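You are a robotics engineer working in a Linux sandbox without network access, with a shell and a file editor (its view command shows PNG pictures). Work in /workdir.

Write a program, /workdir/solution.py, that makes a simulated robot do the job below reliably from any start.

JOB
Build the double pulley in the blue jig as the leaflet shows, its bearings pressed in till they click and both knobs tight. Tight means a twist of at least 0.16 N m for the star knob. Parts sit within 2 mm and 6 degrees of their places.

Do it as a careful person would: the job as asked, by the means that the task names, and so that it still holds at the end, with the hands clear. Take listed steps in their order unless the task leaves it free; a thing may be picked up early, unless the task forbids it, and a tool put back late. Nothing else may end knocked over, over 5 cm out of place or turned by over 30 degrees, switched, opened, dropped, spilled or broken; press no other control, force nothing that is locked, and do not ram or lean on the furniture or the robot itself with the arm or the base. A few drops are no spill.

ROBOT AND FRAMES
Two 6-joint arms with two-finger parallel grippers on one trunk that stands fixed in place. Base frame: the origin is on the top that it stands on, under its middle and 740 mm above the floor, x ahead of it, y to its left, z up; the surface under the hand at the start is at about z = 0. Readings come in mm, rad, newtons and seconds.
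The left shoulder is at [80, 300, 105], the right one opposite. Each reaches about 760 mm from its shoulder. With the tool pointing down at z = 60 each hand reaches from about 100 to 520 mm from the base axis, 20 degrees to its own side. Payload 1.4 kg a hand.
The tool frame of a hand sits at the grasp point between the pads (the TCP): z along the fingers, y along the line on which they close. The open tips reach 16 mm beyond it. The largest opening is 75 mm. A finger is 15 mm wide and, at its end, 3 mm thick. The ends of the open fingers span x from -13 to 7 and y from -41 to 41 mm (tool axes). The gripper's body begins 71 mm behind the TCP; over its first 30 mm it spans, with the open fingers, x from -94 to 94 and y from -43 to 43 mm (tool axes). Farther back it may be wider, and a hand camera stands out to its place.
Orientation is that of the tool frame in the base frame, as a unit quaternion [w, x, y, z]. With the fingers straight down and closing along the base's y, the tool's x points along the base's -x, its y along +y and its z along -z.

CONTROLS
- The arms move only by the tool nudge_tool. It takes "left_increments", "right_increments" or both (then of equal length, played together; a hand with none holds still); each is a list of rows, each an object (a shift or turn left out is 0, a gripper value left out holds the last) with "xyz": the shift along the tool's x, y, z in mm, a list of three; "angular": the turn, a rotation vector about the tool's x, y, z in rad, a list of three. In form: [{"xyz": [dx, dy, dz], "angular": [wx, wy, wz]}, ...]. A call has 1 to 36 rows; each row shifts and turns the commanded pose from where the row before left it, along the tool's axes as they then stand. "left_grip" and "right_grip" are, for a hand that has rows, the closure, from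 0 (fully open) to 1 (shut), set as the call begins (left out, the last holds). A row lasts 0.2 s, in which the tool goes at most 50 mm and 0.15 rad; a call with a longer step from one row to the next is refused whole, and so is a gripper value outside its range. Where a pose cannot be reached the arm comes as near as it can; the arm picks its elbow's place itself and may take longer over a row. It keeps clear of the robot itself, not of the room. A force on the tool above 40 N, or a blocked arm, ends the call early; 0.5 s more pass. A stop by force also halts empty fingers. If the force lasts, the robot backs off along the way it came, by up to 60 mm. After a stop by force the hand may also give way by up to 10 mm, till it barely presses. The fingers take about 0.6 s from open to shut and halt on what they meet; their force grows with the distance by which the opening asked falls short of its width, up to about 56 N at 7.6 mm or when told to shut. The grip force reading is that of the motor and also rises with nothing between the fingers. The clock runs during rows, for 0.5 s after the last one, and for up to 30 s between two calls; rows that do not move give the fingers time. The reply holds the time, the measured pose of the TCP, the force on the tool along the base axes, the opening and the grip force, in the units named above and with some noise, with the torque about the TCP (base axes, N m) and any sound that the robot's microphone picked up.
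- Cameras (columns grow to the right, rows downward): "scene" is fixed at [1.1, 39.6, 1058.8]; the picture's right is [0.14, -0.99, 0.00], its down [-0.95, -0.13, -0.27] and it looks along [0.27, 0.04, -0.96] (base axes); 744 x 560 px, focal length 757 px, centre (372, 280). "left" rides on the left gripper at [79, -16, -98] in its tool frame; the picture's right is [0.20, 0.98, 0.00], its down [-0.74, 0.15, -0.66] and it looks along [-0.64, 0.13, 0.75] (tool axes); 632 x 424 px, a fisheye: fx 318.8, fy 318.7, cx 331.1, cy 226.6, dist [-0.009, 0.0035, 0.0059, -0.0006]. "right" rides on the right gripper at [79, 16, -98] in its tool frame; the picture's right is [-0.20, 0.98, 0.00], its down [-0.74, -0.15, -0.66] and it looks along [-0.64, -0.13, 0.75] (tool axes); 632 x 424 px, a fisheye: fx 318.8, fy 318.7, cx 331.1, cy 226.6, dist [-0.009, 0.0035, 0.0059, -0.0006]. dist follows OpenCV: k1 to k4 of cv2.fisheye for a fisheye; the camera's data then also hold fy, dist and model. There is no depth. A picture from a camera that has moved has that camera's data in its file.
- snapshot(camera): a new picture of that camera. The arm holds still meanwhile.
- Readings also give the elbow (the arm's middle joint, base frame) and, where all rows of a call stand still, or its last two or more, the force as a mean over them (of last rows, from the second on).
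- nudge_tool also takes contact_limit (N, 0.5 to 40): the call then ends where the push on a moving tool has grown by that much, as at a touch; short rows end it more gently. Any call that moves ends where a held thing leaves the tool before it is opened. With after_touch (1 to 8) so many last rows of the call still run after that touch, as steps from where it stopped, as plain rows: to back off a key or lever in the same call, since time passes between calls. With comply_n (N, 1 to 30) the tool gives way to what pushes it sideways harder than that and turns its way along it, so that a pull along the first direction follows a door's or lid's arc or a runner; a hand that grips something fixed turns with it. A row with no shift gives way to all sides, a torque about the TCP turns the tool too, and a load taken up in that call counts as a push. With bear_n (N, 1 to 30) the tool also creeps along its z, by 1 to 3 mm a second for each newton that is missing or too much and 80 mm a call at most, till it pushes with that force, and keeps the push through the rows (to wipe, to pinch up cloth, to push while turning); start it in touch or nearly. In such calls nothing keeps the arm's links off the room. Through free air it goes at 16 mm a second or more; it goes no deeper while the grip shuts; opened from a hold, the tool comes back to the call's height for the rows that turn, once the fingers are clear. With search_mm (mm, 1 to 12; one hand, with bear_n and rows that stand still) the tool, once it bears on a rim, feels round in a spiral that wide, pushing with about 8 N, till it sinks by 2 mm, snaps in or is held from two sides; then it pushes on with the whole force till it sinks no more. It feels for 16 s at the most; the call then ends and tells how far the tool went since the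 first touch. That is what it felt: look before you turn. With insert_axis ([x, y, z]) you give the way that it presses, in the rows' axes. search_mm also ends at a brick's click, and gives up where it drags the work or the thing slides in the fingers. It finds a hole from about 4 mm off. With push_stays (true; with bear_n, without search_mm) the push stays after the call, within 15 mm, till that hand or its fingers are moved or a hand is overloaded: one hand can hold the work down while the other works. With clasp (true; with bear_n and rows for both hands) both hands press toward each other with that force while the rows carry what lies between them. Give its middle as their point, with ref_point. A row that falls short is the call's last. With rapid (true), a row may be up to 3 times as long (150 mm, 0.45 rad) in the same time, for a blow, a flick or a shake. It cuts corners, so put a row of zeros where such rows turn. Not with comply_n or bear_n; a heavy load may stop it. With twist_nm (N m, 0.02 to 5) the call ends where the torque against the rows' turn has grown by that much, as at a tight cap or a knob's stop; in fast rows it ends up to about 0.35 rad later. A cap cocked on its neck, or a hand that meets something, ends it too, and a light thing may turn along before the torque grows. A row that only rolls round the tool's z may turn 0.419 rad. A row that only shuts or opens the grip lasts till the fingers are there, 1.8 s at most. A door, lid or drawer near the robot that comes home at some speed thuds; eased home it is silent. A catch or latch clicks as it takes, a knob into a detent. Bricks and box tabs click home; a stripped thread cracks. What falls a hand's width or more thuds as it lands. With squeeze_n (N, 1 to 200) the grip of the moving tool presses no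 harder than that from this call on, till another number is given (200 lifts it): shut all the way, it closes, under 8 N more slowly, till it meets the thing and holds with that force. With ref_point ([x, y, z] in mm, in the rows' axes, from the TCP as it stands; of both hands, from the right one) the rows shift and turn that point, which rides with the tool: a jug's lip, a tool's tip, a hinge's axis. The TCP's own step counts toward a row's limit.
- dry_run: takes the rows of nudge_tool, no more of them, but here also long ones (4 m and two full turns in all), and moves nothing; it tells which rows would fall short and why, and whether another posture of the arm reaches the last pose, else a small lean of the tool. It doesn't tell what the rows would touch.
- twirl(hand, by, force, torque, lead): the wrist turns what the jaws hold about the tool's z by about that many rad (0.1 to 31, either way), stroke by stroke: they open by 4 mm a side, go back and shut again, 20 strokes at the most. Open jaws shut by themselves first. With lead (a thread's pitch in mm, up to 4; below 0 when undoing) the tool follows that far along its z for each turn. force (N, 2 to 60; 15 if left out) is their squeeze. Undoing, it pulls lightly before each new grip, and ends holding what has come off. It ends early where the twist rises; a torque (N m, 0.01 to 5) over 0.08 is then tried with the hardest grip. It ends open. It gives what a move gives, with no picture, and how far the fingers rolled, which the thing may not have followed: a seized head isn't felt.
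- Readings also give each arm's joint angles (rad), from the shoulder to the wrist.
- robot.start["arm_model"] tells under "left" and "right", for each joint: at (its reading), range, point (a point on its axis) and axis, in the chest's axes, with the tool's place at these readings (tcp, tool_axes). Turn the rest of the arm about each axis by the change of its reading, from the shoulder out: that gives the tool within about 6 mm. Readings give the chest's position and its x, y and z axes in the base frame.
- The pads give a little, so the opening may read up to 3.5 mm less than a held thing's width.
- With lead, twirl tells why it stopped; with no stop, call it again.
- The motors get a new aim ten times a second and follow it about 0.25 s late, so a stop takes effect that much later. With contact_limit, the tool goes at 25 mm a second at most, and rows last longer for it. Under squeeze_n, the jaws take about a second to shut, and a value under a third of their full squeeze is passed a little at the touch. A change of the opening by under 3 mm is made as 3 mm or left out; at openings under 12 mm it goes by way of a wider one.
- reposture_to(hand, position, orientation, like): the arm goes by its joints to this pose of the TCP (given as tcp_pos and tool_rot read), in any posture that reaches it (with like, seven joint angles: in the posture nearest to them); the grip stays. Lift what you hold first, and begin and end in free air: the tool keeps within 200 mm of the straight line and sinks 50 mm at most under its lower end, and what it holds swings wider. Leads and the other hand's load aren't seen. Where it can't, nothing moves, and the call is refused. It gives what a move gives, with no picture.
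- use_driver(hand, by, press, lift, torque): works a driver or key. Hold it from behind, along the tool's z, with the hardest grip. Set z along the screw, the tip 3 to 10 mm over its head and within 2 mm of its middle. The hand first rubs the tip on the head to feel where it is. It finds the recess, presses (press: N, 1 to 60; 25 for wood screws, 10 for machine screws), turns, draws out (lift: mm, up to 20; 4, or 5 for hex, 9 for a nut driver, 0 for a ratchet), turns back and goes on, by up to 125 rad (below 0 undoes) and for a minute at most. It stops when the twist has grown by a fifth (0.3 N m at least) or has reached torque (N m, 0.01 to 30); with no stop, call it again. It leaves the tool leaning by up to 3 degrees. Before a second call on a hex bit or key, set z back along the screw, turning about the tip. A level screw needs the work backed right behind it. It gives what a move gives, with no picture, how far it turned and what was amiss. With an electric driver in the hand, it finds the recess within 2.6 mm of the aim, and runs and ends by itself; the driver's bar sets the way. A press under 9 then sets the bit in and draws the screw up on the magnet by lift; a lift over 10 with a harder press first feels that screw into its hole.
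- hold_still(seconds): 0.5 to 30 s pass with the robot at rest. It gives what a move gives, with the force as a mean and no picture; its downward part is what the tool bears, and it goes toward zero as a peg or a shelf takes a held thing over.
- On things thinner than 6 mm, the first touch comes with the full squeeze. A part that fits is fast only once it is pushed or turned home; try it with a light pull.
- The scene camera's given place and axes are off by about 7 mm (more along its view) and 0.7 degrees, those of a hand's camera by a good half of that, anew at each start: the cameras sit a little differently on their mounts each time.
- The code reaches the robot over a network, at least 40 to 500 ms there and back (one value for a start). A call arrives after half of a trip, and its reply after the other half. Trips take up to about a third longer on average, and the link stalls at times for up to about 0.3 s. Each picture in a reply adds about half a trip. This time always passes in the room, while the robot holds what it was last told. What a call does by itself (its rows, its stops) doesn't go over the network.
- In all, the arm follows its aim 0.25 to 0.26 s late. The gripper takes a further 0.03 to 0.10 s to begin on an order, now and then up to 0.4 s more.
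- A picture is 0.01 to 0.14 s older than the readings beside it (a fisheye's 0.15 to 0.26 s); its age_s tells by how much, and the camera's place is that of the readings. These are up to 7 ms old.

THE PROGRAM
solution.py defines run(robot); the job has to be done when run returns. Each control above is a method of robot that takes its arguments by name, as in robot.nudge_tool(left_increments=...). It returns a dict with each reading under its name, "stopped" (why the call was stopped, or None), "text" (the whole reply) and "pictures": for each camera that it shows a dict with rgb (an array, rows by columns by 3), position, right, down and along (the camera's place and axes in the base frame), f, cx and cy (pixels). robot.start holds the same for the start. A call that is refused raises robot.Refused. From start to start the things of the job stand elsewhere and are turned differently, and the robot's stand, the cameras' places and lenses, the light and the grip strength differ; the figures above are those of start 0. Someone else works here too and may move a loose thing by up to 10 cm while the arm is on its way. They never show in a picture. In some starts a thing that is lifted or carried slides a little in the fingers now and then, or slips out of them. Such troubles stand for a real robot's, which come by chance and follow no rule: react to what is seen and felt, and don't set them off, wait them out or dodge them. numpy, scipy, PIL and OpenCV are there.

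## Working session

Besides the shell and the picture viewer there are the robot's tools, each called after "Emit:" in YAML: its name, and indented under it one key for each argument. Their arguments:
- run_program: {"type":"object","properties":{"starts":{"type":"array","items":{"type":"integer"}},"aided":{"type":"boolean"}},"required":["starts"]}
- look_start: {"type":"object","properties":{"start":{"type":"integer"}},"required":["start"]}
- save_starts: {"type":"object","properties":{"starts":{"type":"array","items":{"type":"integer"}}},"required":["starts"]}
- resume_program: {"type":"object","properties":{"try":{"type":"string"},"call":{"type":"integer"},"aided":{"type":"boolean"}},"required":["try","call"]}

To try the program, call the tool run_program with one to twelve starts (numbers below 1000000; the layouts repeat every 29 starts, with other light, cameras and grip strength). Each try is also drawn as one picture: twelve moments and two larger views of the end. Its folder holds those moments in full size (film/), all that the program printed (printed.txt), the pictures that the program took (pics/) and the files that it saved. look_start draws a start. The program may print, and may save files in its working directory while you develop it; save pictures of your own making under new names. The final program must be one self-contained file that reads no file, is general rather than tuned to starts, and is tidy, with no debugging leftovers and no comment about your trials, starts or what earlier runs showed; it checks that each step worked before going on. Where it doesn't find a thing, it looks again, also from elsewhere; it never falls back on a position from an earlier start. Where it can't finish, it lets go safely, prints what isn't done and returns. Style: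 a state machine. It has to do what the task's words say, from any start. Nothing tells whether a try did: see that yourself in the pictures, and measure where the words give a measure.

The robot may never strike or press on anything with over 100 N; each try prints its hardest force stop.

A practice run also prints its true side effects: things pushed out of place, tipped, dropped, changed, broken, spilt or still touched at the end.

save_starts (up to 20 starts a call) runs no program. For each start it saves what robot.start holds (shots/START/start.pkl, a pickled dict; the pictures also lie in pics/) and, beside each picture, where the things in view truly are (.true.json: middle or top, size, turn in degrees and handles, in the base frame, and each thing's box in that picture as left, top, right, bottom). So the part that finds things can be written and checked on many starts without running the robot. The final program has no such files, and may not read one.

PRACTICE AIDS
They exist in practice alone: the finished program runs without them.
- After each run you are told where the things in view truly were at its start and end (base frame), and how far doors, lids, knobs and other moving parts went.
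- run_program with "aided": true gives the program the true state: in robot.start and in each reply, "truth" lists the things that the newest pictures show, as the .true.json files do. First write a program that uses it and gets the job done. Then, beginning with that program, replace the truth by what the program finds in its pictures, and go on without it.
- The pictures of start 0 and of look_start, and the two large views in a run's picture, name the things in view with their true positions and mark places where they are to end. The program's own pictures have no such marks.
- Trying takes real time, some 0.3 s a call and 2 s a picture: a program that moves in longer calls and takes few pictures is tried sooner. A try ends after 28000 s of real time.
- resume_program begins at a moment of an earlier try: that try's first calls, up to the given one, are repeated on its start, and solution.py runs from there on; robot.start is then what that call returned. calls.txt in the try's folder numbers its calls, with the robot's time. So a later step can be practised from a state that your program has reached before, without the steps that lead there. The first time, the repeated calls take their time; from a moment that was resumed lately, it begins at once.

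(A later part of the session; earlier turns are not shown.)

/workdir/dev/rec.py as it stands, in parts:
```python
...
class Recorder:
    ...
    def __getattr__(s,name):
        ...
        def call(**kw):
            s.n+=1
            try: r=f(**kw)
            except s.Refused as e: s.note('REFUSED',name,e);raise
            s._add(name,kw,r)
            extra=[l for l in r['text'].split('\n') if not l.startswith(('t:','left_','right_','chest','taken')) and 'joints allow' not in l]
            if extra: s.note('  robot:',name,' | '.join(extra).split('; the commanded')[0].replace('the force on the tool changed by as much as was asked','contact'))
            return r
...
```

View /workdir/tmp/a.png

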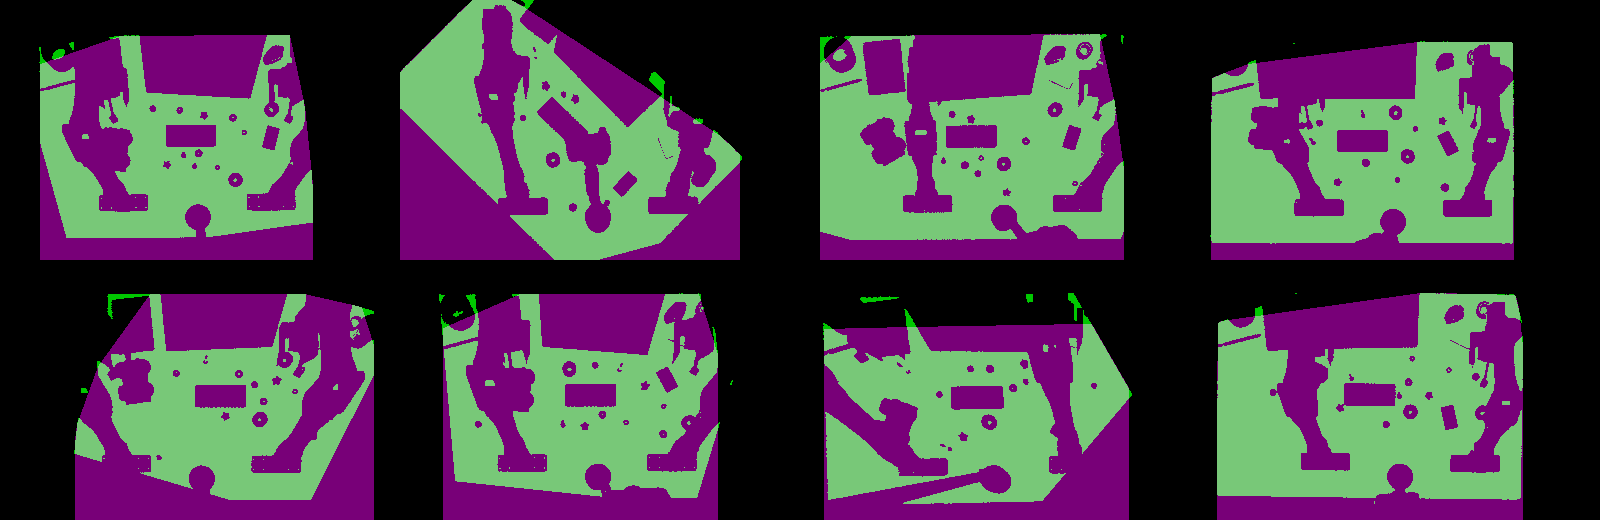

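Emit:
run_program:
  starts: [0,60,69,44,48,49,50,51,73,79,70,84]
  aided: true

```text
start 0: the program ran to its end; ended at 1000 s after 624 calls; force stops 0; side effects: none; picture: runs/019_start0/film.png
truly, at the start (base frame, mm): side plate middle [230.0, 337.0, 18.0], turned -96.0 degrees; side plate middle [320.0, 328.0, 18.0], turned -96.0 degrees; axle bolt middle [249.0, 55.0, 26.0], turned -92.0 degrees; flanged bush middle [433.0, 69.0, 5.0], turned 40.0 degrees; pulley wheel middle [149.0, -153.0, 8.0], turned 150.0 degrees; spacer middle [341.0, -191.0, 4.0], turned 0.0 degrees; washer middle [294.0, -293.0, 17.0], turned -104.0 degrees; axle bolt middle [204.0, 12.0, 26.0], turned 99.0 degrees; flanged bush middle [441.0, 179.0, 5.0], turned 34.0 degrees; pulley wheel middle [433.0, -302.0, 8.0], turned 25.0 degrees; spacer middle [200.0, -82.0, 4.0], turned 4.0 degrees; washer middle [344.0, -306.0, 17.0], turned -104.0 degrees; ball bearing middle [257.0, -6.0, 5.0], turned -35.0 degrees; star knob middle [209.0, 121.0, 11.0], turned -172.0 degrees; ball bearing middle [399.0, -145.0, 5.0], turned 36.0 degrees; star knob middle [407.0, -29.0, 11.0], turned -101.0 degrees
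truly, at the end (base frame, mm): side plate middle [283.0, 430.0, 8.0], turned 78.0 degrees; side plate middle [286.0, 436.0, 37.0], turned 74.0 degrees; axle bolt middle [392.0, 101.0, 7.0], turned -115.0 degrees; pulley wheel middle [275.0, 395.0, 23.0], turned -28.0 degrees; washer middle [313.0, 536.0, 1.0], turned 38.0 degrees; pulley wheel middle [290.0, 474.0, 16.0], turned 149.0 degrees; washer middle [275.0, 398.0, 43.0], turned 61.0 degrees; star knob middle [275.0, 401.0, 56.0], turned 127.0 degrees; star knob middle [317.0, -33.0, 26.0], turned -35.0 degrees; washer pegs middle [319.0, -299.0, 10.0], turned -104.0 degrees; plate rest middle [275.0, 332.0, 8.0], turned -96.0 degrees; hex key middle [548.0, -335.0, 3.0], turned -115.0 degrees; enamel mug middle [568.0, -505.0, 40.0], turned 50.0 degrees; tape measure middle [638.0, -305.0, 33.0], turned -70.0 degrees; insulating tape middle [668.0, -425.0, 10.0], turned -90.0 degrees
Setback: the star knob on the left is not between the fingers
Setback: the star knob on the right is not between the fingers
Not done: star knob on the left, star knob on the right

start 60: the program ran to its end; ended at 495 s after 253 calls; force stops 0; side effects: none; picture: runs/019_start60/film.png
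truly, at the start (base frame, mm): side plate middle [550.0, 380.0, 18.0], turned -123.0 degrees; side plate middle [626.0, 331.0, 18.0], turned -123.0 degrees; axle bolt middle [654.0, 243.0, 26.0], turned 13.0 degrees; flanged bush middle [702.0, 450.0, 5.0], turned -138.0 degrees; pulley wheel middle [241.0, 178.0, 8.0], turned 21.0 degrees; spacer middle [503.0, 134.0, 4.0], turned 52.0 degrees; washer middle [126.0, -91.0, 17.0], turned -133.0 degrees; axle bolt middle [399.0, 459.0, 26.0], turned -154.0 degrees; flanged bush middle [414.0, 298.0, 5.0], turned -27.0 degrees; pulley wheel middle [250.0, -16.0, 8.0], turned -107.0 degrees; spacer middle [69.0, -36.0, 4.0], turned 35.0 degrees; washer middle [164.0, -127.0, 17.0], turned -133.0 degrees; ball bearing middle [354.0, -20.0, 5.0], turned 173.0 degrees; star knob middle [534.0, 203.0, 11.0], turned -22.0 degrees; ball bearing middle [50.0, 100.0, 5.0], turned -180.0 degrees; star knob middle [481.0, 87.0, 11.0], turned 27.0 degrees
truly, at the end (base frame, mm): side plate middle [390.0, 140.0, 18.0], turned -135.0 degrees; side plate middle [626.0, 331.0, 18.0], turned -123.0 degrees; axle bolt middle [363.0, 111.0, 36.0], turned -16.0 degrees; flanged bush middle [702.0, 450.0, 5.0], turned -138.0 degrees; pulley wheel middle [241.0, 178.0, 8.0], turned 21.0 degrees; spacer middle [503.0, 134.0, 4.0], turned 52.0 degrees; washer middle [126.0, -91.0, 17.0], turned -133.0 degrees; axle bolt middle [419.0, 168.0, 36.0], turned -135.0 degrees; flanged bush middle [419.0, 168.0, 24.0], turned -11.0 degrees; pulley wheel middle [250.0, -16.0, 8.0], turned -107.0 degrees; spacer middle [69.0, -36.0, 4.0], turned 35.0 degrees; washer middle [164.0, -127.0, 17.0], turned -133.0 degrees; ball bearing middle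 [354.0, -20.0, 5.0], turned 173.0 degrees; star knob middle [534.0, 203.0, 11.0], turned -22.0 degrees; ball bearing middle [50.0, 100.0, 5.0], turned -180.0 degrees; star knob middle [481.0, 87.0, 11.0], turned 27.0 degrees
Setback: the axle bolt does not show under the hand
Setback: the axle bolt does not show under the hand
Not done: flanged bush on the right, pulley wheel on the left, pulley

start 69: the program ran to its end; ended at 1058 s after 542 calls; force stops 1, the hardest at 41 N; side effects: none; picture: runs/019_start69/film.png
truly, at the start (base frame, mm): side plate middle [271.0, 452.0, 18.0], turned -60.0 degrees; side plate middle [349.0, 496.0, 18.0], turned -60.0 degrees; axle bolt middle [276.0, 328.0, 26.0], turned 35.0 degrees; flanged bush middle [179.0, 98.0, 5.0], turned -157.0 degrees; pulley wheel middle [217.0, -4.0, 8.0], turned -50.0 degrees; spacer middle [242.0, 86.0, 4.0], turned -14.0 degrees; washer middle [297.0, -270.0, 17.0], turned -108.0 degrees; axle bolt middle [228.0, 237.0, 26.0], turned 174.0 degrees; flanged bush middle [420.0, 201.0, 5.0], turned 26.0 degrees; pulley wheel middle [433.0, -209.0, 8.0], turned 100.0 degrees; spacer middle [138.0, -289.0, 4.0], turned -142.0 degrees; washer middle [347.0, -286.0, 17.0], turned -108.0 degrees; ball bearing middle [307.0, -92.0, 5.0], turned -43.0 degrees; star knob middle [394.0, 125.0, 11.0], turned -154.0 degrees; ball bearing middle [213.0, 151.0, 5.0], turned -180.0 degrees; star knob middle [101.0, -14.0, 11.0], turned 135.0 degrees
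truly, at the end (base frame, mm): side plate middle [328.0, 126.0, 18.0], turned -90.0 degrees; side plate middle [349.0, 496.0, 18.0], turned -60.0 degrees; axle bolt middle [328.0, 165.0, 36.0], turned 31.0 degrees; pulley wheel middle [328.0, 165.0, 30.0], turned -33.0 degrees; spacer middle [328.0, 165.0, 43.0], turned 8.0 degrees; washer middle [297.0, -270.0, 17.0], turned -108.0 degrees; axle bolt middle [328.0, 85.0, 36.0], turned 150.0 degrees; pulley wheel middle [328.0, 85.0, 30.0], turned 161.0 degrees; spacer middle [138.0, -289.0, 4.0], turned -142.0 degrees; washer middle [347.0, -286.0, 17.0], turned -108.0 degrees; ball bearing middle [328.0, 85.0, 34.0], turned -66.0 degrees; star knob middle [394.0, 125.0, 11.0], turned -154.0 degrees; ball bearing middle [328.0, 165.0, 34.0], turned 179.0 degrees; star knob middle [101.0, -14.0, 11.0], turned 135.0 degrees; plate rest middle [310.0, 474.0, 8.0], turned -60.0 degrees; washer pegs middle [322.0, -278.0, 10.0], turned -108.0 degrees
Not done: spacer on the right, side plate, washer on the left, washer

start 44: the program ran to its end; ended at 779 s after 603 calls; force stops 0; side effects: none; picture: runs/019_start44/film.png
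truly, at the start (base frame, mm): side plate middle [333.0, 506.0, 18.0], turned -96.0 degrees; side plate middle [423.0, 495.0, 18.0], turned -96.0 degrees; axle bolt middle [322.0, 322.0, 26.0], turned 55.0 degrees; flanged bush middle [403.0, 299.0, 5.0], turned -86.0 degrees; pulley wheel middle [266.0, -57.0, 8.0], turned -175.0 degrees; spacer middle [379.0, -88.0, 4.0], turned -16.0 degrees; washer middle [298.0, -232.0, 17.0], turned -63.0 degrees; axle bolt middle [431.0, 122.0, 26.0], turned -16.0 degrees; flanged bush middle [391.0, 370.0, 5.0], turned 168.0 degrees; pulley wheel middle [442.0, -8.0, 8.0], turned 119.0 degrees; spacer middle [172.0, -15.0, 4.0], turned -109.0 degrees; washer middle [344.0, -208.0, 17.0], turned -63.0 degrees; ball bearing middle [142.0, -207.0, 5.0], turned -2.0 degrees; star knob middle [160.0, 223.0, 11.0], turned 55.0 degrees; ball bearing middle [240.0, 112.0, 5.0], turned 136.0 degrees; star knob middle [409.0, -196.0, 11.0], turned -15.0 degrees
truly, at the end (base frame, mm): side plate middle [328.0, 125.0, 18.0], turned -91.0 degrees; side plate middle [327.0, 125.0, 48.0], turned -91.0 degrees; pulley wheel middle [328.0, 165.0, 30.0], turned -151.0 degrees; washer middle [327.0, 85.0, 51.0], turned -46.0 degrees; axle bolt middle [328.0, 85.0, 36.0], turned -30.0 degrees; pulley wheel middle [327.0, 85.0, 30.0], turned -176.0 degrees; washer middle [328.0, 165.0, 51.0], turned -4.0 degrees; star knob middle [329.0, 165.0, 64.0], turned -19.0 degrees; star knob middle [377.0, -175.0, 11.0], turned 156.0 degrees; washer pegs middle [320.0, -220.0, 10.0], turned -63.0 degrees; hex key middle [548.0, -235.0, 3.0], turned -115.0 degrees; plate rest middle [378.0, 501.0, 8.0], turned -97.0 degrees; tape measure middle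 [638.0, -205.0, 33.0], turned -70.0 degrees; enamel mug middle [568.0, -405.0, 40.0], turned 50.0 degrees; pulley leaflet middle [597.0, 125.0, 133.0], turned -90.0 degrees; insulating tape middle [668.0, -325.0, 10.0], turned -90.0 degrees
Setback: the ball bearing does not show under the hand
Setback: the fingers met something beside the ball bearing
Setback: the fingers met something beside the ball bearing
Setback: the star knob slipped out of the left hand
Setback: the star knob slipped out of the right hand

start 48: the program ran to its end; ended at 309 s after 176 calls; force stops 0; side effects: none; picture: runs/019_start48/film.png
truly, at the start (base frame, mm): side plate middle [342.0, 258.0, 18.0], turned -82.0 degrees; side plate middle [431.0, 271.0, 18.0], turned -82.0 degrees; axle bolt middle [83.0, 168.0, 26.0], turned 89.0 degrees; flanged bush middle [420.0, 101.0, 5.0], turned -12.0 degrees; pulley wheel middle [236.0, -231.0, 8.0], turned -171.0 degrees; spacer middle [347.0, -369.0, 4.0], turned -39.0 degrees; washer middle [176.0, -432.0, 17.0], turned -84.0 degrees; axle bolt middle [464.0, -15.0, 26.0], turned -146.0 degrees; flanged bush middle [376.0, -211.0, 5.0], turned 74.0 degrees; pulley wheel middle [471.0, -330.0, 8.0], turned 0.0 degrees; spacer middle [435.0, -399.0, 4.0], turned 54.0 degrees; washer middle [228.0, -427.0, 17.0], turned -84.0 degrees; ball bearing middle [415.0, -147.0, 5.0], turned 13.0 degrees; star knob middle [247.0, -92.0, 11.0], turned 102.0 degrees; ball bearing middle [308.0, -245.0, 5.0], turned 1.0 degrees; star knob middle [386.0, -295.0, 11.0], turned -149.0 degrees
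truly, at the end (base frame, mm): side plate middle [342.0, 258.0, 18.0], turned -82.0 degrees; side plate middle [431.0, 271.0, 18.0], turned -82.0 degrees; axle bolt middle [83.0, 168.0, 26.0], turned 89.0 degrees; flanged bush middle [420.0, 101.0, 5.0], turned -12.0 degrees; pulley wheel middle [236.0, -231.0, 8.0], turned -171.0 degrees; spacer middle [347.0, -369.0, 4.0], turned -39.0 degrees; washer middle [176.0, -432.0, 17.0], turned -84.0 degrees; axle bolt middle [328.0, -35.0, 36.0], turned -92.0 degrees; flanged bush middle [376.0, -211.0, 5.0], turned 74.0 degrees; pulley wheel middle [471.0, -330.0, 8.0], turned 0.0 degrees; spacer middle [435.0, -399.0, 4.0], turned 54.0 degrees; washer middle [228.0, -427.0, 17.0], turned -84.0 degrees; ball bearing middle [415.0, -147.0, 5.0], turned 13.0 degrees; star knob middle [247.0, -92.0, 11.0], turned 102.0 degrees; ball bearing middle [308.0, -245.0, 5.0], turned 1.0 degrees; star knob middle [386.0, -295.0, 11.0], turned -149.0 degrees
Setback: the fingers met something beside the axle bolt
Setback: the fingers met something beside the axle bolt
Setback: the fingers met something beside the axle bolt
Setback: the fingers met something beside the axle bolt
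Setback: the fingers met something beside the axle bolt
Setback: the fingers met something beside the axle bolt
Not done: axle bolt on the right, side plate, flanged bush on the left

start 49: the program ran to its end; ended at 843 s after 606 calls; force stops 0; side effects: none; picture: runs/019_start49/film.png
truly, at the start (base frame, mm): side plate middle [308.0, 320.0, 18.0], turned -94.0 degrees; side plate middle [397.0, 314.0, 18.0], turned -94.0 degrees; axle bolt middle [429.0, -90.0, 26.0], turned -114.0 degrees; flanged bush middle [450.0, 6.0, 5.0], turned 74.0 degrees; pulley wheel middle [217.0, -366.0, 8.0], turned 71.0 degrees; spacer middle [220.0, -116.0, 4.0], turned 97.0 degrees; washer middle [368.0, -293.0, 17.0], turned -62.0 degrees; axle bolt middle [210.0, 136.0, 26.0], turned -18.0 degrees; flanged bush middle [215.0, 476.0, 5.0], turned -41.0 degrees; pulley wheel middle [432.0, 109.0, 8.0], turned 8.0 degrees; spacer middle [284.0, -266.0, 4.0], turned 131.0 degrees; washer middle [414.0, -269.0, 17.0], turned -62.0 degrees; ball bearing middle [250.0, -21.0, 5.0], turned -174.0 degrees; star knob middle [202.0, 48.0, 11.0], turned -69.0 degrees; ball bearing middle [172.0, -263.0, 5.0], turned 108.0 degrees; star knob middle [361.0, -188.0, 11.0], turned 133.0 degrees
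truly, at the end (base frame, mm): side plate middle [328.0, 25.0, 18.0], turned -90.0 degrees; side plate middle [328.0, 25.0, 48.0], turned -90.0 degrees; axle bolt middle [328.0, -15.0, 36.0], turned -36.0 degrees; pulley wheel middle [328.0, -15.0, 30.0], turned 17.0 degrees; washer middle [328.0, 65.0, 51.0], turned -48.0 degrees; pulley wheel middle [328.0, 65.0, 30.0], turned 10.0 degrees; washer middle [328.0, -15.0, 51.0], turned -99.0 degrees; star knob middle [328.0, 64.0, 64.0], turned -108.0 degrees; star knob middle [327.0, -14.0, 64.0], turned 120.0 degrees; plate rest middle [353.0, 317.0, 8.0], turned -94.0 degrees; washer pegs middle [391.0, -279.0, 10.0], turned -61.0 degrees; hex key middle [548.0, -335.0, 3.0], turned -115.0 degrees; enamel mug middle [568.0, -505.0, 40.0], turned 50.0 degrees; pencil middle [538.0, 545.0, 4.0], turned -75.0 degrees; notebook middle [608.0, 375.0, 7.0], turned -84.0 degrees; tape measure middle [638.0, -305.0, 33.0], turned -70.0 degrees
done

start 50: the program ran to its end; ended at 1028 s after 710 calls; force stops 1, the hardest at 44 N; side effects: none; picture: runs/019_start50/film.png
truly, at the start (base frame, mm): side plate middle [192.0, 410.0, 18.0], turned -111.0 degrees; side plate middle [276.0, 377.0, 18.0], turned -111.0 degrees; axle bolt middle [129.0, 190.0, 26.0], turned 62.0 degrees; flanged bush middle [346.0, 228.0, 5.0], turned -108.0 degrees; pulley wheel middle [456.0, -239.0, 8.0], turned 101.0 degrees; spacer middle [387.0, -117.0, 4.0], turned -37.0 degrees; washer middle [190.0, -237.0, 17.0], turned -125.0 degrees; axle bolt middle [437.0, 347.0, 26.0], turned 106.0 degrees; flanged bush middle [445.0, 103.0, 5.0], turned -83.0 degrees; pulley wheel middle [230.0, 30.0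, 8.0], turned 43.0 degrees; spacer middle [365.0, -385.0, 4.0], turned 55.0 degrees; washer middle [232.0, -266.0, 17.0], turned -125.0 degrees; ball bearing middle [438.0, 21.0, 5.0], turned -53.0 degrees; star knob middle [173.0, 130.0, 11.0], turned 4.0 degrees; ball bearing middle [361.0, -67.0, 5.0], turned 17.0 degrees; star knob middle [450.0, -114.0, 11.0], turned 90.0 degrees
truly, at the end (base frame, mm): side plate middle [329.0, 75.0, 48.0], turned -90.0 degrees; side plate middle [328.0, 75.0, 18.0], turned -90.0 degrees; pulley wheel middle [328.0, 35.0, 30.0], turned -59.0 degrees; washer middle [328.0, 115.0, 51.0], turned -128.0 degrees; axle bolt middle [328.0, 35.0, 36.0], turned 83.0 degrees; pulley wheel middle [328.0, 115.0, 30.0], turned 63.0 degrees; washer middle [328.0, 35.0, 51.0], turned -136.0 degrees; star knob middle [328.0, 114.0, 64.0], turned -96.0 degrees; star knob middle [329.0, 35.0, 64.0], turned 17.0 degrees; plate rest middle [234.0, 394.0, 8.0], turned -111.0 degrees; washer pegs middle [211.0, -251.0, 10.0], turned -125.0 degrees; hex key middle [548.0, -285.0, 3.0], turned -115.0 degrees; enamel mug middle [568.0, -455.0, 40.0], turned 50.0 degrees; notebook middle [608.0, 425.0, 7.0], turned -84.0 degrees; tape measure middle [638.0, -255.0, 33.0], turned -70.0 degrees; pencil middle [538.0, 595.0, 4.0], turned -75.0 degrees
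Setback: out of the left arm's reach
Setback: the flanged bush on the left sticks above its seat
done

start 51: the program ran to its end; ended at 512 s after 433 calls; force stops 1, the hardest at 46 N; side effects: none; picture: runs/019_start51/film.png
truly, at the start (base frame, mm): side plate middle [338.0, 398.0, 18.0], turned -118.0 degrees; side plate middle [418.0, 356.0, 18.0], turned -118.0 degrees; axle bolt middle [391.0, 199.0, 26.0], turned -11.0 degrees; flanged bush middle [333.0, 512.0, 5.0], turned 63.0 degrees; pulley wheel middle [261.0, -38.0, 8.0], turned -87.0 degrees; spacer middle [473.0, -42.0, 4.0], turned 8.0 degrees; washer middle [217.0, -199.0, 17.0], turned -77.0 degrees; axle bolt middle [323.0, 8.0, 26.0], turned 24.0 degrees; flanged bush middle [212.0, 59.0, 5.0], turned -128.0 degrees; pulley wheel middle [261.0, -324.0, 8.0], turned -38.0 degrees; spacer middle [430.0, -189.0, 4.0], turned 157.0 degrees; washer middle [268.0, -187.0, 17.0], turned -77.0 degrees; ball bearing middle [404.0, -296.0, 5.0], turned -12.0 degrees; star knob middle [271.0, 240.0, 11.0], turned -119.0 degrees; ball bearing middle [379.0, -29.0, 5.0], turned -34.0 degrees; star knob middle [324.0, -111.0, 11.0], turned -115.0 degrees
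truly, at the end (base frame, mm): side plate middle [327.0, 125.0, 18.0], turned -91.0 degrees; side plate middle [418.0, 356.0, 18.0], turned -118.0 degrees; axle bolt middle [328.0, 165.0, 36.0], turned -31.0 degrees; pulley wheel middle [328.0, 165.0, 30.0], turned -62.0 degrees; spacer middle [473.0, -42.0, 4.0], turned 8.0 degrees; washer middle [217.0, -199.0, 17.0], turned -77.0 degrees; axle bolt middle [327.0, 85.0, 36.0], turned 30.0 degrees; pulley wheel middle [327.0, 85.0, 30.0], turned 10.0 degrees; spacer middle [430.0, -189.0, 4.0], turned 157.0 degrees; washer middle [268.0, -187.0, 17.0], turned -77.0 degrees; ball bearing middle [404.0, -296.0, 5.0], turned -12.0 degrees; star knob middle [271.0, 240.0, 11.0], turned -119.0 degrees; ball bearing middle [401.0, -37.0, 20.0], turned -19.0 degrees; star knob middle [324.0, -111.0, 11.0], turned -115.0 degrees; washer pegs middle [242.0, -193.0, 10.0], turned -77.0 degrees; hex key middle [548.0, -235.0, 3.0], turned -115.0 degrees
Setback: the fingers met something beside the axle bolt
Setback: out of the left arm's reach
Setback: the flanged bush slipped out of the left hand
Setback: the flanged bush does not show under the hand
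Setback: the flanged bush on the right sticks above its seat
Setback: the ball bearing slipped out of the left hand
Not done: ball bearing on the left, ball bearing on the right, spacer

start 73: the program ran to its end; ended at 1239 s after 818 calls; force stops 0; side effects: none; picture: runs/019_start73/film.png
truly, at the start (base frame, mm): side plate middle [333.0, 506.0, 18.0], turned -96.0 degrees; side plate middle [423.0, 495.0, 18.0], turned -96.0 degrees; axle bolt middle [322.0, 322.0, 26.0], turned 55.0 degrees; flanged bush middle [403.0, 299.0, 5.0], turned -86.0 degrees; pulley wheel middle [266.0, -57.0, 8.0], turned -175.0 degrees; spacer middle [379.0, -88.0, 4.0], turned -16.0 degrees; washer middle [298.0, -232.0, 17.0], turned -63.0 degrees; axle bolt middle [431.0, 122.0, 26.0], turned -16.0 degrees; flanged bush middle [391.0, 370.0, 5.0], turned 168.0 degrees; pulley wheel middle [442.0, -8.0, 8.0], turned 119.0 degrees; spacer middle [172.0, -15.0, 4.0], turned -109.0 degrees; washer middle [344.0, -208.0, 17.0], turned -63.0 degrees; ball bearing middle [142.0, -207.0, 5.0], turned -2.0 degrees; star knob middle [160.0, 223.0, 11.0], turned 55.0 degrees; ball bearing middle [240.0, 112.0, 5.0], turned 136.0 degrees; star knob middle [409.0, -196.0, 11.0], turned -15.0 degrees
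truly, at the end (base frame, mm): side plate middle [334.0, 121.0, 54.0], turned -91.0 degrees; side plate middle [333.0, 121.0, 24.0], turned -91.0 degrees; pulley wheel middle [334.0, 160.0, 37.0], turned -161.0 degrees; pulley wheel middle [332.0, 81.0, 37.0], turned -178.0 degrees; star knob middle [334.0, 159.0, 70.0], turned -52.0 degrees; star knob middle [332.0, 81.0, 70.0], turned -155.0 degrees; washer pegs middle [322.0, -220.0, 10.0], turned -63.0 degrees; plate rest middle [378.0, 501.0, 8.0], turned -97.0 degrees; hex key middle [548.0, -235.0, 3.0], turned -115.0 degrees; enamel mug middle [568.0, -405.0, 40.0], turned 50.0 degrees; notebook middle [608.0, 475.0, 7.0], turned -84.0 degrees; tape measure middle [638.0, -205.0, 33.0], turned -70.0 degrees; pulley leaflet middle [597.0, 125.0, 133.0], turned -90.0 degrees; pencil middle [538.0, 645.0, 4.0], turned -75.0 degrees; insulating tape middle [668.0, -325.0, 10.0], turned -90.0 degrees
Setback: the fingers met something beside the ball bearing
Setback: the right hand does not reach the seat in this grip
Setback: the star knob does not show under the hand
Setback: the star knob on the right is not between the fingers
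Not done: star knob on the right

start 79: the program ran to its end; ended at 411 s after 328 calls; force stops 1, the hardest at 43 N; side effects: pulley bush is still touched; pulley bolt is still touched; picture: runs/019_start79/film.png
truly, at the start (base frame, mm): side plate middle [192.0, 410.0, 18.0], turned -111.0 degrees; side plate middle [276.0, 377.0, 18.0], turned -111.0 degrees; axle bolt middle [129.0, 190.0, 26.0], turned 62.0 degrees; flanged bush middle [346.0, 228.0, 5.0], turned -108.0 degrees; pulley wheel middle [456.0, -239.0, 8.0], turned 101.0 degrees; spacer middle [387.0, -117.0, 4.0], turned -37.0 degrees; washer middle [190.0, -237.0, 17.0], turned -125.0 degrees; axle bolt middle [437.0, 347.0, 26.0], turned 106.0 degrees; flanged bush middle [445.0, 103.0, 5.0], turned -83.0 degrees; pulley wheel middle [230.0, 30.0, 8.0], turned 43.0 degrees; spacer middle [365.0, -385.0, 4.0], turned 55.0 degrees; washer middle [232.0, -266.0, 17.0], turned -125.0 degrees; ball bearing middle [438.0, 21.0, 5.0], turned -53.0 degrees; star knob middle [173.0, 130.0, 11.0], turned 4.0 degrees; ball bearing middle [361.0, -67.0, 5.0], turned 17.0 degrees; star knob middle [450.0, -114.0, 11.0], turned 90.0 degrees
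truly, at the end (base frame, mm): side plate middle [192.0, 410.0, 18.0], turned -111.0 degrees; side plate middle [347.0, 93.0, 21.0], turned -110.0 degrees; axle bolt middle [361.0, 130.0, 36.0], turned 103.0 degrees; flanged bush middle [227.0, 189.0, 5.0], turned -64.0 degrees; pulley wheel middle [456.0, -239.0, 8.0], turned 101.0 degrees; spacer middle [387.0, -117.0, 4.0], turned -37.0 degrees; washer middle [190.0, -237.0, 17.0], turned -125.0 degrees; axle bolt middle [333.0, 57.0, 42.0], turned 89.0 degrees; flanged bush middle [326.0, 114.0, 28.0], turned -4.0 degrees; pulley wheel middle [230.0, 30.0, 8.0], turned 43.0 degrees; spacer middle [365.0, -385.0, 4.0], turned 55.0 degrees; washer middle [232.0, -266.0, 17.0], turned -125.0 degrees; ball bearing middle [438.0, 21.0, 5.0], turned -53.0 degrees; star knob middle [173.0, 130.0, 11.0], turned 4.0 degrees; ball bearing middle [361.0, -67.0, 5.0], turned 17.0 degrees; star knob middle [450.0, -114.0, 11.0], turned 90.0 degrees
Setback: the flanged bush on the left sticks above its seat
Setback: the flanged bush on the left sticks above its seat
Setback: out of the left arm's reach
Setback: the flanged bush on the left sticks above its seat
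Setback: the flanged bush on the left sticks above its seat
Setback: the flanged bush on the left sticks above its seat
Not done: flanged bush on the left, flanged bush on the right, pulley

start 70: the program ran to its end; ended at 0 s after 0 calls; force stops 0; side effects: none; picture: runs/019_start70/film.png
truly, at the start (base frame, mm): side plate middle [232.0, 416.0, 18.0], turned -65.0 degrees; side plate middle [313.0, 454.0, 18.0], turned -65.0 degrees; axle bolt middle [462.0, 134.0, 26.0], turned 12.0 degrees; flanged bush middle [283.0, 266.0, 5.0], turned -24.0 degrees; pulley wheel middle [422.0, -18.0, 8.0], turned 102.0 degrees; spacer middle [226.0, -267.0, 4.0], turned -107.0 degrees; washer middle [370.0, -304.0, 17.0], turned -123.0 degrees; axle bolt middle [443.0, 80.0, 26.0], turned -51.0 degrees; flanged bush middle [277.0, 216.0, 5.0], turned 100.0 degrees; pulley wheel middle [156.0, 171.0, 8.0], turned 33.0 degrees; spacer middle [387.0, 160.0, 4.0], turned -65.0 degrees; washer middle [414.0, -332.0, 17.0], turned -123.0 degrees; ball bearing middle [227.0, -84.0, 5.0], turned -130.0 degrees; star knob middle [315.0, -128.0, 11.0], turned -11.0 degrees; ball bearing middle [222.0, 13.0, 5.0], turned -109.0 degrees; star knob middle [414.0, -171.0, 11.0], turned 136.0 degrees
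truly, at the end (base frame, mm): side plate middle [232.0, 416.0, 18.0], turned -65.0 degrees; side plate middle [313.0, 454.0, 18.0], turned -65.0 degrees; axle bolt middle [462.0, 134.0, 26.0], turned 12.0 degrees; flanged bush middle [283.0, 266.0, 5.0], turned -24.0 degrees; pulley wheel middle [422.0, -18.0, 8.0], turned 102.0 degrees; spacer middle [226.0, -267.0, 4.0], turned -107.0 degrees; washer middle [370.0, -304.0, 17.0], turned -123.0 degrees; axle bolt middle [443.0, 80.0, 26.0], turned -51.0 degrees; flanged bush middle [277.0, 216.0, 5.0], turned 100.0 degrees; pulley wheel middle [156.0, 171.0, 8.0], turned 33.0 degrees; spacer middle [387.0, 160.0, 4.0], turned -65.0 degrees; washer middle [414.0, -332.0, 17.0], turned -123.0 degrees; ball bearing middle [227.0, -84.0, 5.0], turned -130.0 degrees; star knob middle [315.0, -128.0, 11.0], turned -11.0 degrees; ball bearing middle [222.0, 13.0, 5.0], turned -109.0 degrees; star knob middle [414.0, -171.0, 11.0], turned 136.0 degrees
      ~~~~~~~~~~~~~~^^
  File "solution.py", line 1153, in table_top
    rim = cv2.convexHull(cv2.findNonZero(bare))
cv2.error: OpenCV(4.12.0) /io/opencv/modules/imgproc/src/convhull.cpp:143: error: (-215:Assertion failed) total >= 0 && (depth == CV_32F || depth == CV_32S) in function 'convexHull'

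start 84: the program ran to its end; ended at 693 s after 573 calls; force stops 1, the hardest at 44 N; side effects: none; picture: runs/019_start84/film.png
truly, at the start (base frame, mm): side plate middle [189.0, 457.0, 18.0], turned -70.0 degrees; side plate middle [273.0, 488.0, 18.0], turned -70.0 degrees; axle bolt middle [414.0, 297.0, 26.0], turned 1.0 degrees; flanged bush middle [469.0, 287.0, 5.0], turned -106.0 degrees; pulley wheel middle [273.0, -100.0, 8.0], turned 174.0 degrees; spacer middle [191.0, 166.0, 4.0], turned 124.0 degrees; washer middle [350.0, -212.0, 17.0], turned -56.0 degrees; axle bolt middle [468.0, 140.0, 26.0], turned 42.0 degrees; flanged bush middle [425.0, 201.0, 5.0], turned 30.0 degrees; pulley wheel middle [123.0, -103.0, 8.0], turned 30.0 degrees; spacer middle [368.0, -24.0, 4.0], turned -83.0 degrees; washer middle [393.0, -183.0, 17.0], turned -56.0 degrees; ball bearing middle [264.0, -17.0, 5.0], turned -24.0 degrees; star knob middle [453.0, -42.0, 11.0], turned -138.0 degrees; ball bearing middle [429.0, 57.0, 5.0], turned -127.0 degrees; star knob middle [250.0, 321.0, 11.0], turned -5.0 degrees
truly, at the end (base frame, mm): side plate middle [328.0, 125.0, 48.0], turned -90.0 degrees; side plate middle [328.0, 125.0, 18.0], turned -89.0 degrees; axle bolt middle [328.0, 165.0, 36.0], turned 30.0 degrees; pulley wheel middle [328.0, 165.0, 30.0], turned -165.0 degrees; spacer middle [328.0, 85.0, 42.0], turned 124.0 degrees; washer middle [228.0, 50.0, 1.0], turned -56.0 degrees; axle bolt middle [328.0, 85.0, 36.0], turned -30.0 degrees; pulley wheel middle [328.0, 85.0, 30.0], turned -28.0 degrees; washer middle [225.0, 50.0, 4.0], turned -56.0 degrees; star knob middle [453.0, -42.0, 11.0], turned -138.0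 degrees; washer pegs middle [372.0, -198.0, 10.0], turned -56.0 degrees; hex key middle [548.0, -235.0, 3.0], turned -115.0 degrees; enamel mug middle [568.0, -405.0, 40.0], turned 50.0 degrees; pulley leaflet middle [606.0, 157.0, 133.0], turned -88.0 degrees; plate rest middle [231.0, 473.0, 8.0], turned -70.0 degrees; tape measure middle [638.0, -205.0, 33.0], turned -70.0 degrees
Setback: the ball bearing does not show under the hand
Setback: the washer on the right sticks above its seat
Setback: the grip on the washer is 0 mm wide
Setback: the washer on the right sticks above its seat
Setback: the grip on the washer is 0 mm wide
Setback: the washer does not show under the hand
Not done: washer on the left, washer on the right, star knob on the le
```

```bash
cd /workdir && cat > tmp/n.sh <<'E'
#!/bin/bash
# n.sh run from to [pattern]
awk -v a=$2 -v b=$3 '{n=substr($1,2)+0; if(n>=a&&n<=b) print}' /workdir/runs/$1/notes.txt | grep -v -E '\] (>>|CHECKPOINT|fly)' | grep -E "${4:-.}" | sed -E 's/^\[([0-9]+) [0-9]+s [0-9]+\]/\1/; s/ +/ /g; s/\[ /[/g; s/(\.[0-9])[0-9]/\1/g' | cut -c1-${W:-150}
E
chmod +x tmp/n.sh; grep -n "DO star" runs/019_start0/notes.txt | cut -c1-100; tmp/n.sh 019_start0 440 560 'knob|stroke|more|robot|SETB|ALIGN' | head -48
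```

```text
374:[480 636s 858] DO star knob on the left left 0.0 False [199.55 124.08] pitch 0.0
414:[525 744s 1396] DO star knob on the right right 0.4 False [387.48 -35.52] pitch 0.0
441 ALIGN washer 0.7 -1.2 0.3 0.0
470 ALIGN washer 0.6 -0.1 0.5 0.2
480 DO star knob on the left left 0.0 False [199.5 124.0] pitch 0.0
483 look_at star knob 0.8 [0.6 -0.5 0.1 ]
485 look_at star knob 0.6 [0.2 -0.0 0.0]
502 ALIGN knob -0.2 1.6 0.8 0.0
505 knob down [0.0 0.4 -1.5 ] [1.4 1.1 9.3] 4.3
507 knob started [216. 216.] 58.8 [1. 0.1 -2.7] <327,65 z60-82 y43 t2>
509 SEATED? star knob on the left 0.4 [0.3 -0.0 7.3] <329,66 z60-81 y43 t0>
510 stroke 216.0 1.8 [0.8 -1.3 0.3] [-0.0 0.0 0.0] [0. 0.7 2.1] 35.1 False
512 stroke 216.0 2.7 [0.6 -1.3 1.0] [-0.0 0.0 0.0] [-0.3 -1.7 0.8] 35.1 False
514 stroke 216.0 3.6 [0.5 -2.1 -0.3] [0.0 -0.0 0.1] [3.2 -2.3 0.4] 35.1 False
516 stroke 216.0 4.5 [0.8 -1.9 0.3] [0.0 0.0 0.0] [1.9 -3.7 2.8] 35.1 False
518 SEATED? star knob on the left 0.2 [0.3 0.4 0.7 ] <328,64 z57-78 y-99 t0>
519 stroke 216.0 5.4 [-0.2 -1.6 -0.2] [0.0 0.0 0.0] [2.9 -3.8 1.1] 35.1 False
521 stroke 216.0 6.3 [0.9 -1.8 -0.4] [0.0 0.0 0.0] [3. -3. 1.7] 35.1 False
524 stroke 216.0 7.2 [-1.1 -2.4 0.6] [0.0 0.0 0.0] [2.8 -4.4 1.8] 24.7 False
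524 SETBACK the star knob on the left is not between the fingers
525 DO star knob on the right right 0.4 False [387.4 -35.5] pitch 0.0
528 look_at star knob 0.9 [-0.8 -0.0 -0.2]
530 look_at star knob 0.7 [1.0 -0.7 -0.5]
546 ALIGN knob -33.4 127.7 0.6 0.0
550 knob down [0.5 0.5 -8.5] [1.2 -1.4 0.2] 0.4
552 knob started [216. 216.] 45.5 [-1.1 0.1 -0.5] <328,-15 z46-68 y-84 t0>
554 SEATED? star knob on the right 0.0 [0.1 0.0 5.8] <317,-33 z1-51 y-35 t92>
555 stroke 216.0 1.8 [-0.1 2.1 -1.4] [-0.0 0.0 0.0] [0.8 0.6 0.2] 0.0 False
555 SETBACK the star knob on the right is not between the fingers
```

```bash
cd /workdir && for s in 49 50 73; do echo == $s; tmp/n.sh 019_start$s 440 900 'stroke|more|robot|SETB|SEATED.*knob|ALIGN knob' | sed -E 's/\[[^]]*\] \[[^]]*\] \[[^]]*\]//' | awk '{printf "%s; ", $0} END {print ""}' | sed 's/stroke //g; s/ False//g; s/SEATED? star knob on the//g; s/robot: nudge_tool stopped//g' | cut -c1-1900; done
```

```text
== 49
504 ALIGN knob -0.3 1.1 0.2 0.0; 511  right 0.6 [0.2 -0.1 8.0] <329,-14 z60-81 y54 t0>; 512 216.0 1.8  35.9; 514 216.0 2.7  35.5; 516 216.0 3.6  35.5; 518 216.0 4.5  35.5; 520  right 0.6 [-0.1 -0. 3.4] <328,-16 z57-78 y-85 t0>; 521 216.0 5.4  35.5; 523 216.0 6.3  35.5; 526 216.0 7.2  35.5; 529 216.0 8.1  35.1; 531  in row 6 (right hand): the torque grew by the amount asked; 531 6.5 8.1  35.1 True; 532 more 9.1 [0.0 -0.0 0.0] -0.0; 533 more 11.6 [-0.1 -0.0 0.1] 0.0; 534 more 14.2 [-0.0 -0.0 0.2] 0.1; 535 more 16.8 [0.0 -0.0 0.2] 0.1; 536 more 19.4 [0.0 -0.0 0.3] 0.2; 537 more 22.0 [-0.0 0.1 0.3] 0.2; 538 more 24.5 [0.0 0.0 0.2] 0.1; 539 more 27.1 [0.0 0.1 0.4] 0.3; 540 more 29.7 [0.0 0.0 0.5 ] 0.4; 541 more 32.3 [0.1 0.0 0.6] 0.5; 546  right 0.7 [-0.3 -0.1 -0.0] <327,-14 z53-74 y119 t0>; 564 ALIGN knob -1.6 -0.3 1.4 0.0; 571  left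 0.5 [-0.2 0.1 6.4] <327,65 z60-81 y-174 t0>; 572 216.0 1.8  35.9; 574 216.0 2.7  35.9; 576 216.0 3.6  35.5; 578 216.0 4.5  35.5; 580  left 0.5 [-0.5 -0.3 3.7] <329,66 z57-78 y44 t0>; 581 216.0 5.4  31.4; 583 216.0 6.3  32.6; 586 216.0 7.2  32.9; 589 216.0 8.1  32.9; 591  in row 6 (left hand): the torque grew by the amount asked; 591 7.1 8.1  33.3 True; 592 more 9.7 [-0.0 0. 0.1] 0.0; 593 more 12.3 [-0.0 0.0 0.1] 0.0; 594 more 14.8 [-0.0 0.1 0.1] 0.1; 595 more 17.4 [-0.0 0.1 0.2] 0.2; 596 more 20.0 [-0.0 0.0 0.3 ] 0.2; 597 more 22.6 [-0.0 0.1 0.3] 0.2; 598 more 25.1 [-0.0 0.0 0.3] 0.2; 599 more 27.7 [-0.0 0.0 0.4] 0.3; 600 more 30.3 [-0.0 0.1 0.5] 0.4; 605  left 0.6 [0.5 -0.5 0.1] <328,64 z53-74 y-108 t0>; 
== 50
440 robot: nudge_tool stops so far: 1, the hardest at 44 N; 441 robot: nudge_tool stops so far: 1, the hardest at 44 N; 443 robot: nudge_tool stops so far: 1, the hardest at 44 N; 444 robot: nudge_tool stops so far: 1, the hardest at 44 N; 445 robot: nudge_tool stops so far: 1, the hardest at 44 N; 446 robot: nudge_tool stops so far: 1, the hardest at 44 N; 447 robot: nudge_tool stops so far: 1, the hardest at 44 N; 448 robot: nudge_tool stops so far: 1, the hardest at 44 N; 449 robot: nudge_tool stops so far: 1, the hardest at 44 N; 450 robot: nudge_tool stops so far: 1, the hardest at 44 N; 451 robot: nudge_tool stops so far: 1, the hardest at 44 N; 452 robot: nudge_tool stops so far: 1, the hardest at 44 N; 453 robot: nudge_tool stops so far: 1, the hardest at 44 N; 454 robot: nudge_tool stops so far: 1, the hardest at 44 N; 455 robot: nudge_tool stops so far: 1, the hardest at 44 N; 456 robot: nudge_tool stops so far: 1, the hardest at 44 N; 457 robot: nudge_tool stops so far: 1, the hardest at 44 N; 459 robot: nudge_tool stops so far: 1, the hardest at 44 N;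 460 robot: nudge_tool stops so far: 1, the hardest at 44 N; 462 robot: nudge_tool stops so far: 1, the hardest at 44 N; 464 robot: nudge_tool stops so far: 1, the hardest at 44 N; 465 robot: nudge_tool stops so far: 1, the hardest at 44 N; 467 robot: nudge_tool stops so far: 1, the hardest at 44 N; 468 robot: nudge_tool stops so far: 1, the hardest at 44 N; 469 robot: nudge_tool stops so far: 1, the hardest at 44 N; 471 robot: nudge_tool stops so far: 1, the hardest at 44 N; 472 robot: nudge_tool stops so far: 1, the hardest at 44 N; 473 robot: nudge_tool stops so far: 1, the hardest at 44 N; 474 robot: nudge_tool stops so far: 1, the hardest at 44 N; 475 robot: nudge_tool stops so far: 1, the hardest at 44 N; 476 robot: nudge_tool stops so far: 1, the hardest at 44 N; 477 robot: nudge_tool stops so far: 1, t
== 73
448 SETBACK the right hand does not reach the seat in this grip; 607 ALIGN knob -1.5 -0.0 0.1 0.0; 614  left 0.6 [-0.3 -0.1 7.0] <327,164 z60-81 y-120 t0>; 615 216.0 1.8  35.5; 617 216.0 2.7  35.2; 619 216.0 3.6  35.2; 621 216.0 4.5  35.2; 623  left 0.6 [-0.2 -0.5 4.1] <328,166 z57-78 y99 t0>; 624 216.0 5.4  35.2; 626 216.0 6.3  35.2; 629 216.0 7.2  35.2; 632 216.0 8.1  35.2; 634  in row 6 (left hand): the torque grew by the amount asked; 634 4.3 8.1  35.0 True; 635 more 6.8 [-0.0 0.0 0.1] 0.0; 636 more 9.4 [-0.0 0.0 0.1] 0.1; 637 more 12.0 [0.0 0.1 0.2] 0.2; 638 more 14.6 [-0.0 0.0 0.2] 0.1; 639 more 17.2 [-0.0 0. 0.3 ] 0.2; 640 more 19.7 [0.0 -0.0 0.3 ] 0.2; 641 more 22.3 [0. -0.0 0.1] 0.1; 642 more 24.9 [0.0 -0.0 0.2] 0.1; 643 more 27.5 [0.0 -0.1 0.1] 0.1; 644 more 30.1 [0.0 0.0 0.2] 0.1; 645 more 32.6 [0.0 0.0 0.3] 0.2; 646 more 35.2 [0.0 0.0 0.3 ] 0.2; 647 more 37.8 [-0.0 -0.0 0.3] 0.3; 648 more 40.4 [0.0 -0.0 0.4 ] 0.3; 649 more 42.9 [0.0 -0.0 0.4] 0.3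; 650 more 45.5 [0. -0.0 0.6 ] 0.5; 655  left 0.6 [0.2 -0.0 0.5] <329,164 z53-74 y-55 t0>; 686 SETBACK the star knob does not show under the hand; 708 ALIGN knob -0.5 -0.2 0.1 0.0; 715  right 0.6 [0.1 -0.1 7.3] <327,85 z60-81 y156 t0>; 716 216.0 1.8  35.2; 718 216.0 2.7  35.2; 720 216.0 3.6  35.0; 722 216.0 4.5  35.0; 724  right 0.7 [0.3 -0.0 3.7] <329,85 z57-78 y16 t0>; 725 216.0 5.4  35.0; 727 216.0 6.3  35.0; 730 216.0 7.2  35.0; 733 216.0 8.1  35.0; 735  in row 7 (left hand): the torque grew by the amount asked; 735 15.1 8.1  34.8 True; 736 more 17.6 [-0.0 0.0 0.1] 0.0; 737 more 20.2 [0.0 0.0 0.1] 0.1; 738 more 22.8 [0. 0.0 0.1] 0.1; 739 more 25.4 [0.0 0.0 0.2] 0.1; 740 more 28.0 [0.0 0.0 0.2] 0.2; 741 more 30.5 [0.0 0.0 0.3] 0.2; 742 more 33.1 [0.0 0.1 0.3] 0.2; 743 more 35.7 [0.1 0.0 0.3] 0.2; 744 more 38.3 [-0.0 -0.0 0.2] 0.2; 745 more 40.9 [-0.0 -0.0 0.2] 0.1; 746 more 43.4 [-0.0 0. 0.2] 0.1; 747 more 46.0 
```

```bash
cd /workdir && sed -i "s/and 'joints allow' not in l/and 'joints allow' not in l and 'stops so far' not in l/" dev/rec.py && sed -i "s/\] (>>|CHECKPOINT|fly)'/\] (>>|CHECKPOINT|fly)|nudge_tool stops so far|snapshot stops so far'/" tmp/n.sh && tmp/n.sh 019_start44 540 620 'DO|grip|in hand|SLID|knob|SETB|DROP|robot' | head -24; echo; tmp/n.sh 019_start50 150 260 | grep -v -E 'jig|look_at|grasp|floor' | head -34
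```

```text
542 knob down [0.0 -0.5 -1.0] [0.1 2.1 11.2] 4.7
544 knob started [216. 216.] 58.8 [-2.9 1.2 -0.8] <327,165 z60-82 y-84 t1>
546 SEATED? star knob on the left 0.5 [0.6 -0.1 7.1] <328,164 z60-81 y-84 t0>
555 SEATED? star knob on the left 0.5 [0.3 -0.6 4.1] <327,166 z57-78 y136 t0>
566 robot: nudge_tool stopped in row 6 (left hand): the torque grew by the amount asked
583 SEATED? star knob on the left 0.6 [0.7 -0.1 0.5] <329,165 z53-74 y-19 t0>
583 DO star knob on the right right 2.5 True [395.5 -202.6] pitch 0.0
586 look_at star knob 0.9 [3.0 -0.2 -0.3]
588 look_at star knob 0.6 [-0.9 -0.2 -1.1]
597 gripped 35.2
598 in hand 0.6 0.5 [1.3 -0.0 -0.0] [-0.0 -0.1 0.3] | 0.5 [1.9 -0.1 -1.1] [0.0 -3.7 0.3] 35.2 <410,-197 z0-21 y-14 t0>
599 robot: nudge_tool stopped in row 5 (right hand): the held thing left the tool
599 SETBACK the star knob slipped out of the right hand
601 DROP star knob [397.8 -203.7 90.8] <329,165 z53-74 y-19 t0> <377,-175 z0-21 y156 t180>
603 DROP star knob [397.8 -203.7 90.8] <329,165 z53-74 y-19 t0> <377,-175 z0-21 y156 t180>

150 DO flanged bush on the left left 0.0 False [434.0 94.4] pitch 0.0
163 gripped 14.0
164 in hand 0.6 0.6 [-0.4 0.1 -0.1] [-0.0 -0.0] | 0.6 [0.1 0.3 -1.3] [0.0 -1.1] 14.0 <445,103 z0-9 y-83 t0>
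168 in hand 0.5 0.3 [0.2 0.1 -0.1 ] [-0.0 0.0] | 0.5 [-1. 0.2 0.7] [0.0 -18.9] 14.0 <326,116 z72-81 y-86 t0>
168 SLID
169 ALIGN bush -0.8 1.0 0.0 0.3
173 peck (0, 0) [-0.5 -0.2 0.9] -5.3 3.2 <329,116 z50-70 y-84 t19>
175 down 35.9 3.0 [-0.1 0.9 6.1]
175 SETBACK the flanged bush on the left sticks above its seat
176 spot 0.2 [432. 144.]
185 DO flanged bush on the left left 0.0 False [224. 192.] pitch 0.0
196 gripped 14.0
197 in hand 0.7 0.6 [-0.1 -0.0 -0.1] [0.0 -0.0] | 0.7 [0.2 0.2 -1.2 ] [0.0 -5.6] 14.0 <228,190 z0-9 y-111 t0>
201 in hand 0.5 0.4 [0.1 0.1 -0.2] [0. -0.2] | 0.5 [-1.7 0.2 1.6] [0.0 -16.9] 14.0 <327,116 z69-78 y-114 t0>
203 ALIGN bush -0.0 -0.2 0.3 0.0
207 peck (0, 0) [-0.0 0.2 -0.3] -7.7 0.7 <328,115 z54-63 y-114 t1>
210 down -0.1 0.9 [3.5 -2.8 2.8]
214 SEATED? flanged bush on the left 0.5 [-0.0 -0.6 -0.4] <328,114 z19-28 y-115 t0>
214 DO flanged bush on the right left 0.0 False [432. 144.] pitch 0.0
226 gripped 14.0
227 in hand 0.8 0.6 [1.7 0.1 -0.1] [0.0 -0.0] | 0.7 [1.2 0.2 -0.3] [0.1 -14.1 ] 14.0 <435,152 z0-9 y-55 t0>
231 in hand 0.5 0.4 [0.1 0.0 -0.2] [0.0 -0.1] | 0.6 [0.0 0.1 -1.0] [0.0 -15.3] 14.0 <328,35 z70-80 y-76 t1>
232 ALIGN bush 0.0 1.7 0.3 0.0
236 peck (0, 0) [0.1 -0.3 1.1] -7.1 1.3 <329,35 z54-63 y-76 t0>
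239 down -0.5 0.4 [0.2 -0.3 1. ]
243 SEATED? flanged bush on the right 0.5 [0.7 0.2 -0.3] <329,36 z19-28 y-76 t0>
243 DO pulley wheel on the left left 0.0 False [217. 31.8] pitch 0.0
253 gripped 57.7
254 in hand 1.0 0.9 [-0.7 0.0 0.2] [0.0 -0.1] | 0.9 [-0.7 0.0 0.2] [0. -0.3] 57.7 <230,30 z0-16 y43 t0>
258 in hand 0.9 0.8 [0.1 0.0 -0.1] [0.0 0.1] | 0.8 [0.2 0.0 -0.1] [0.0 0.1] 57.7 <326,116 z69-86 y64 t1>
260 ALIGN wheel 1.2 0.2 -0.5 0.0
```

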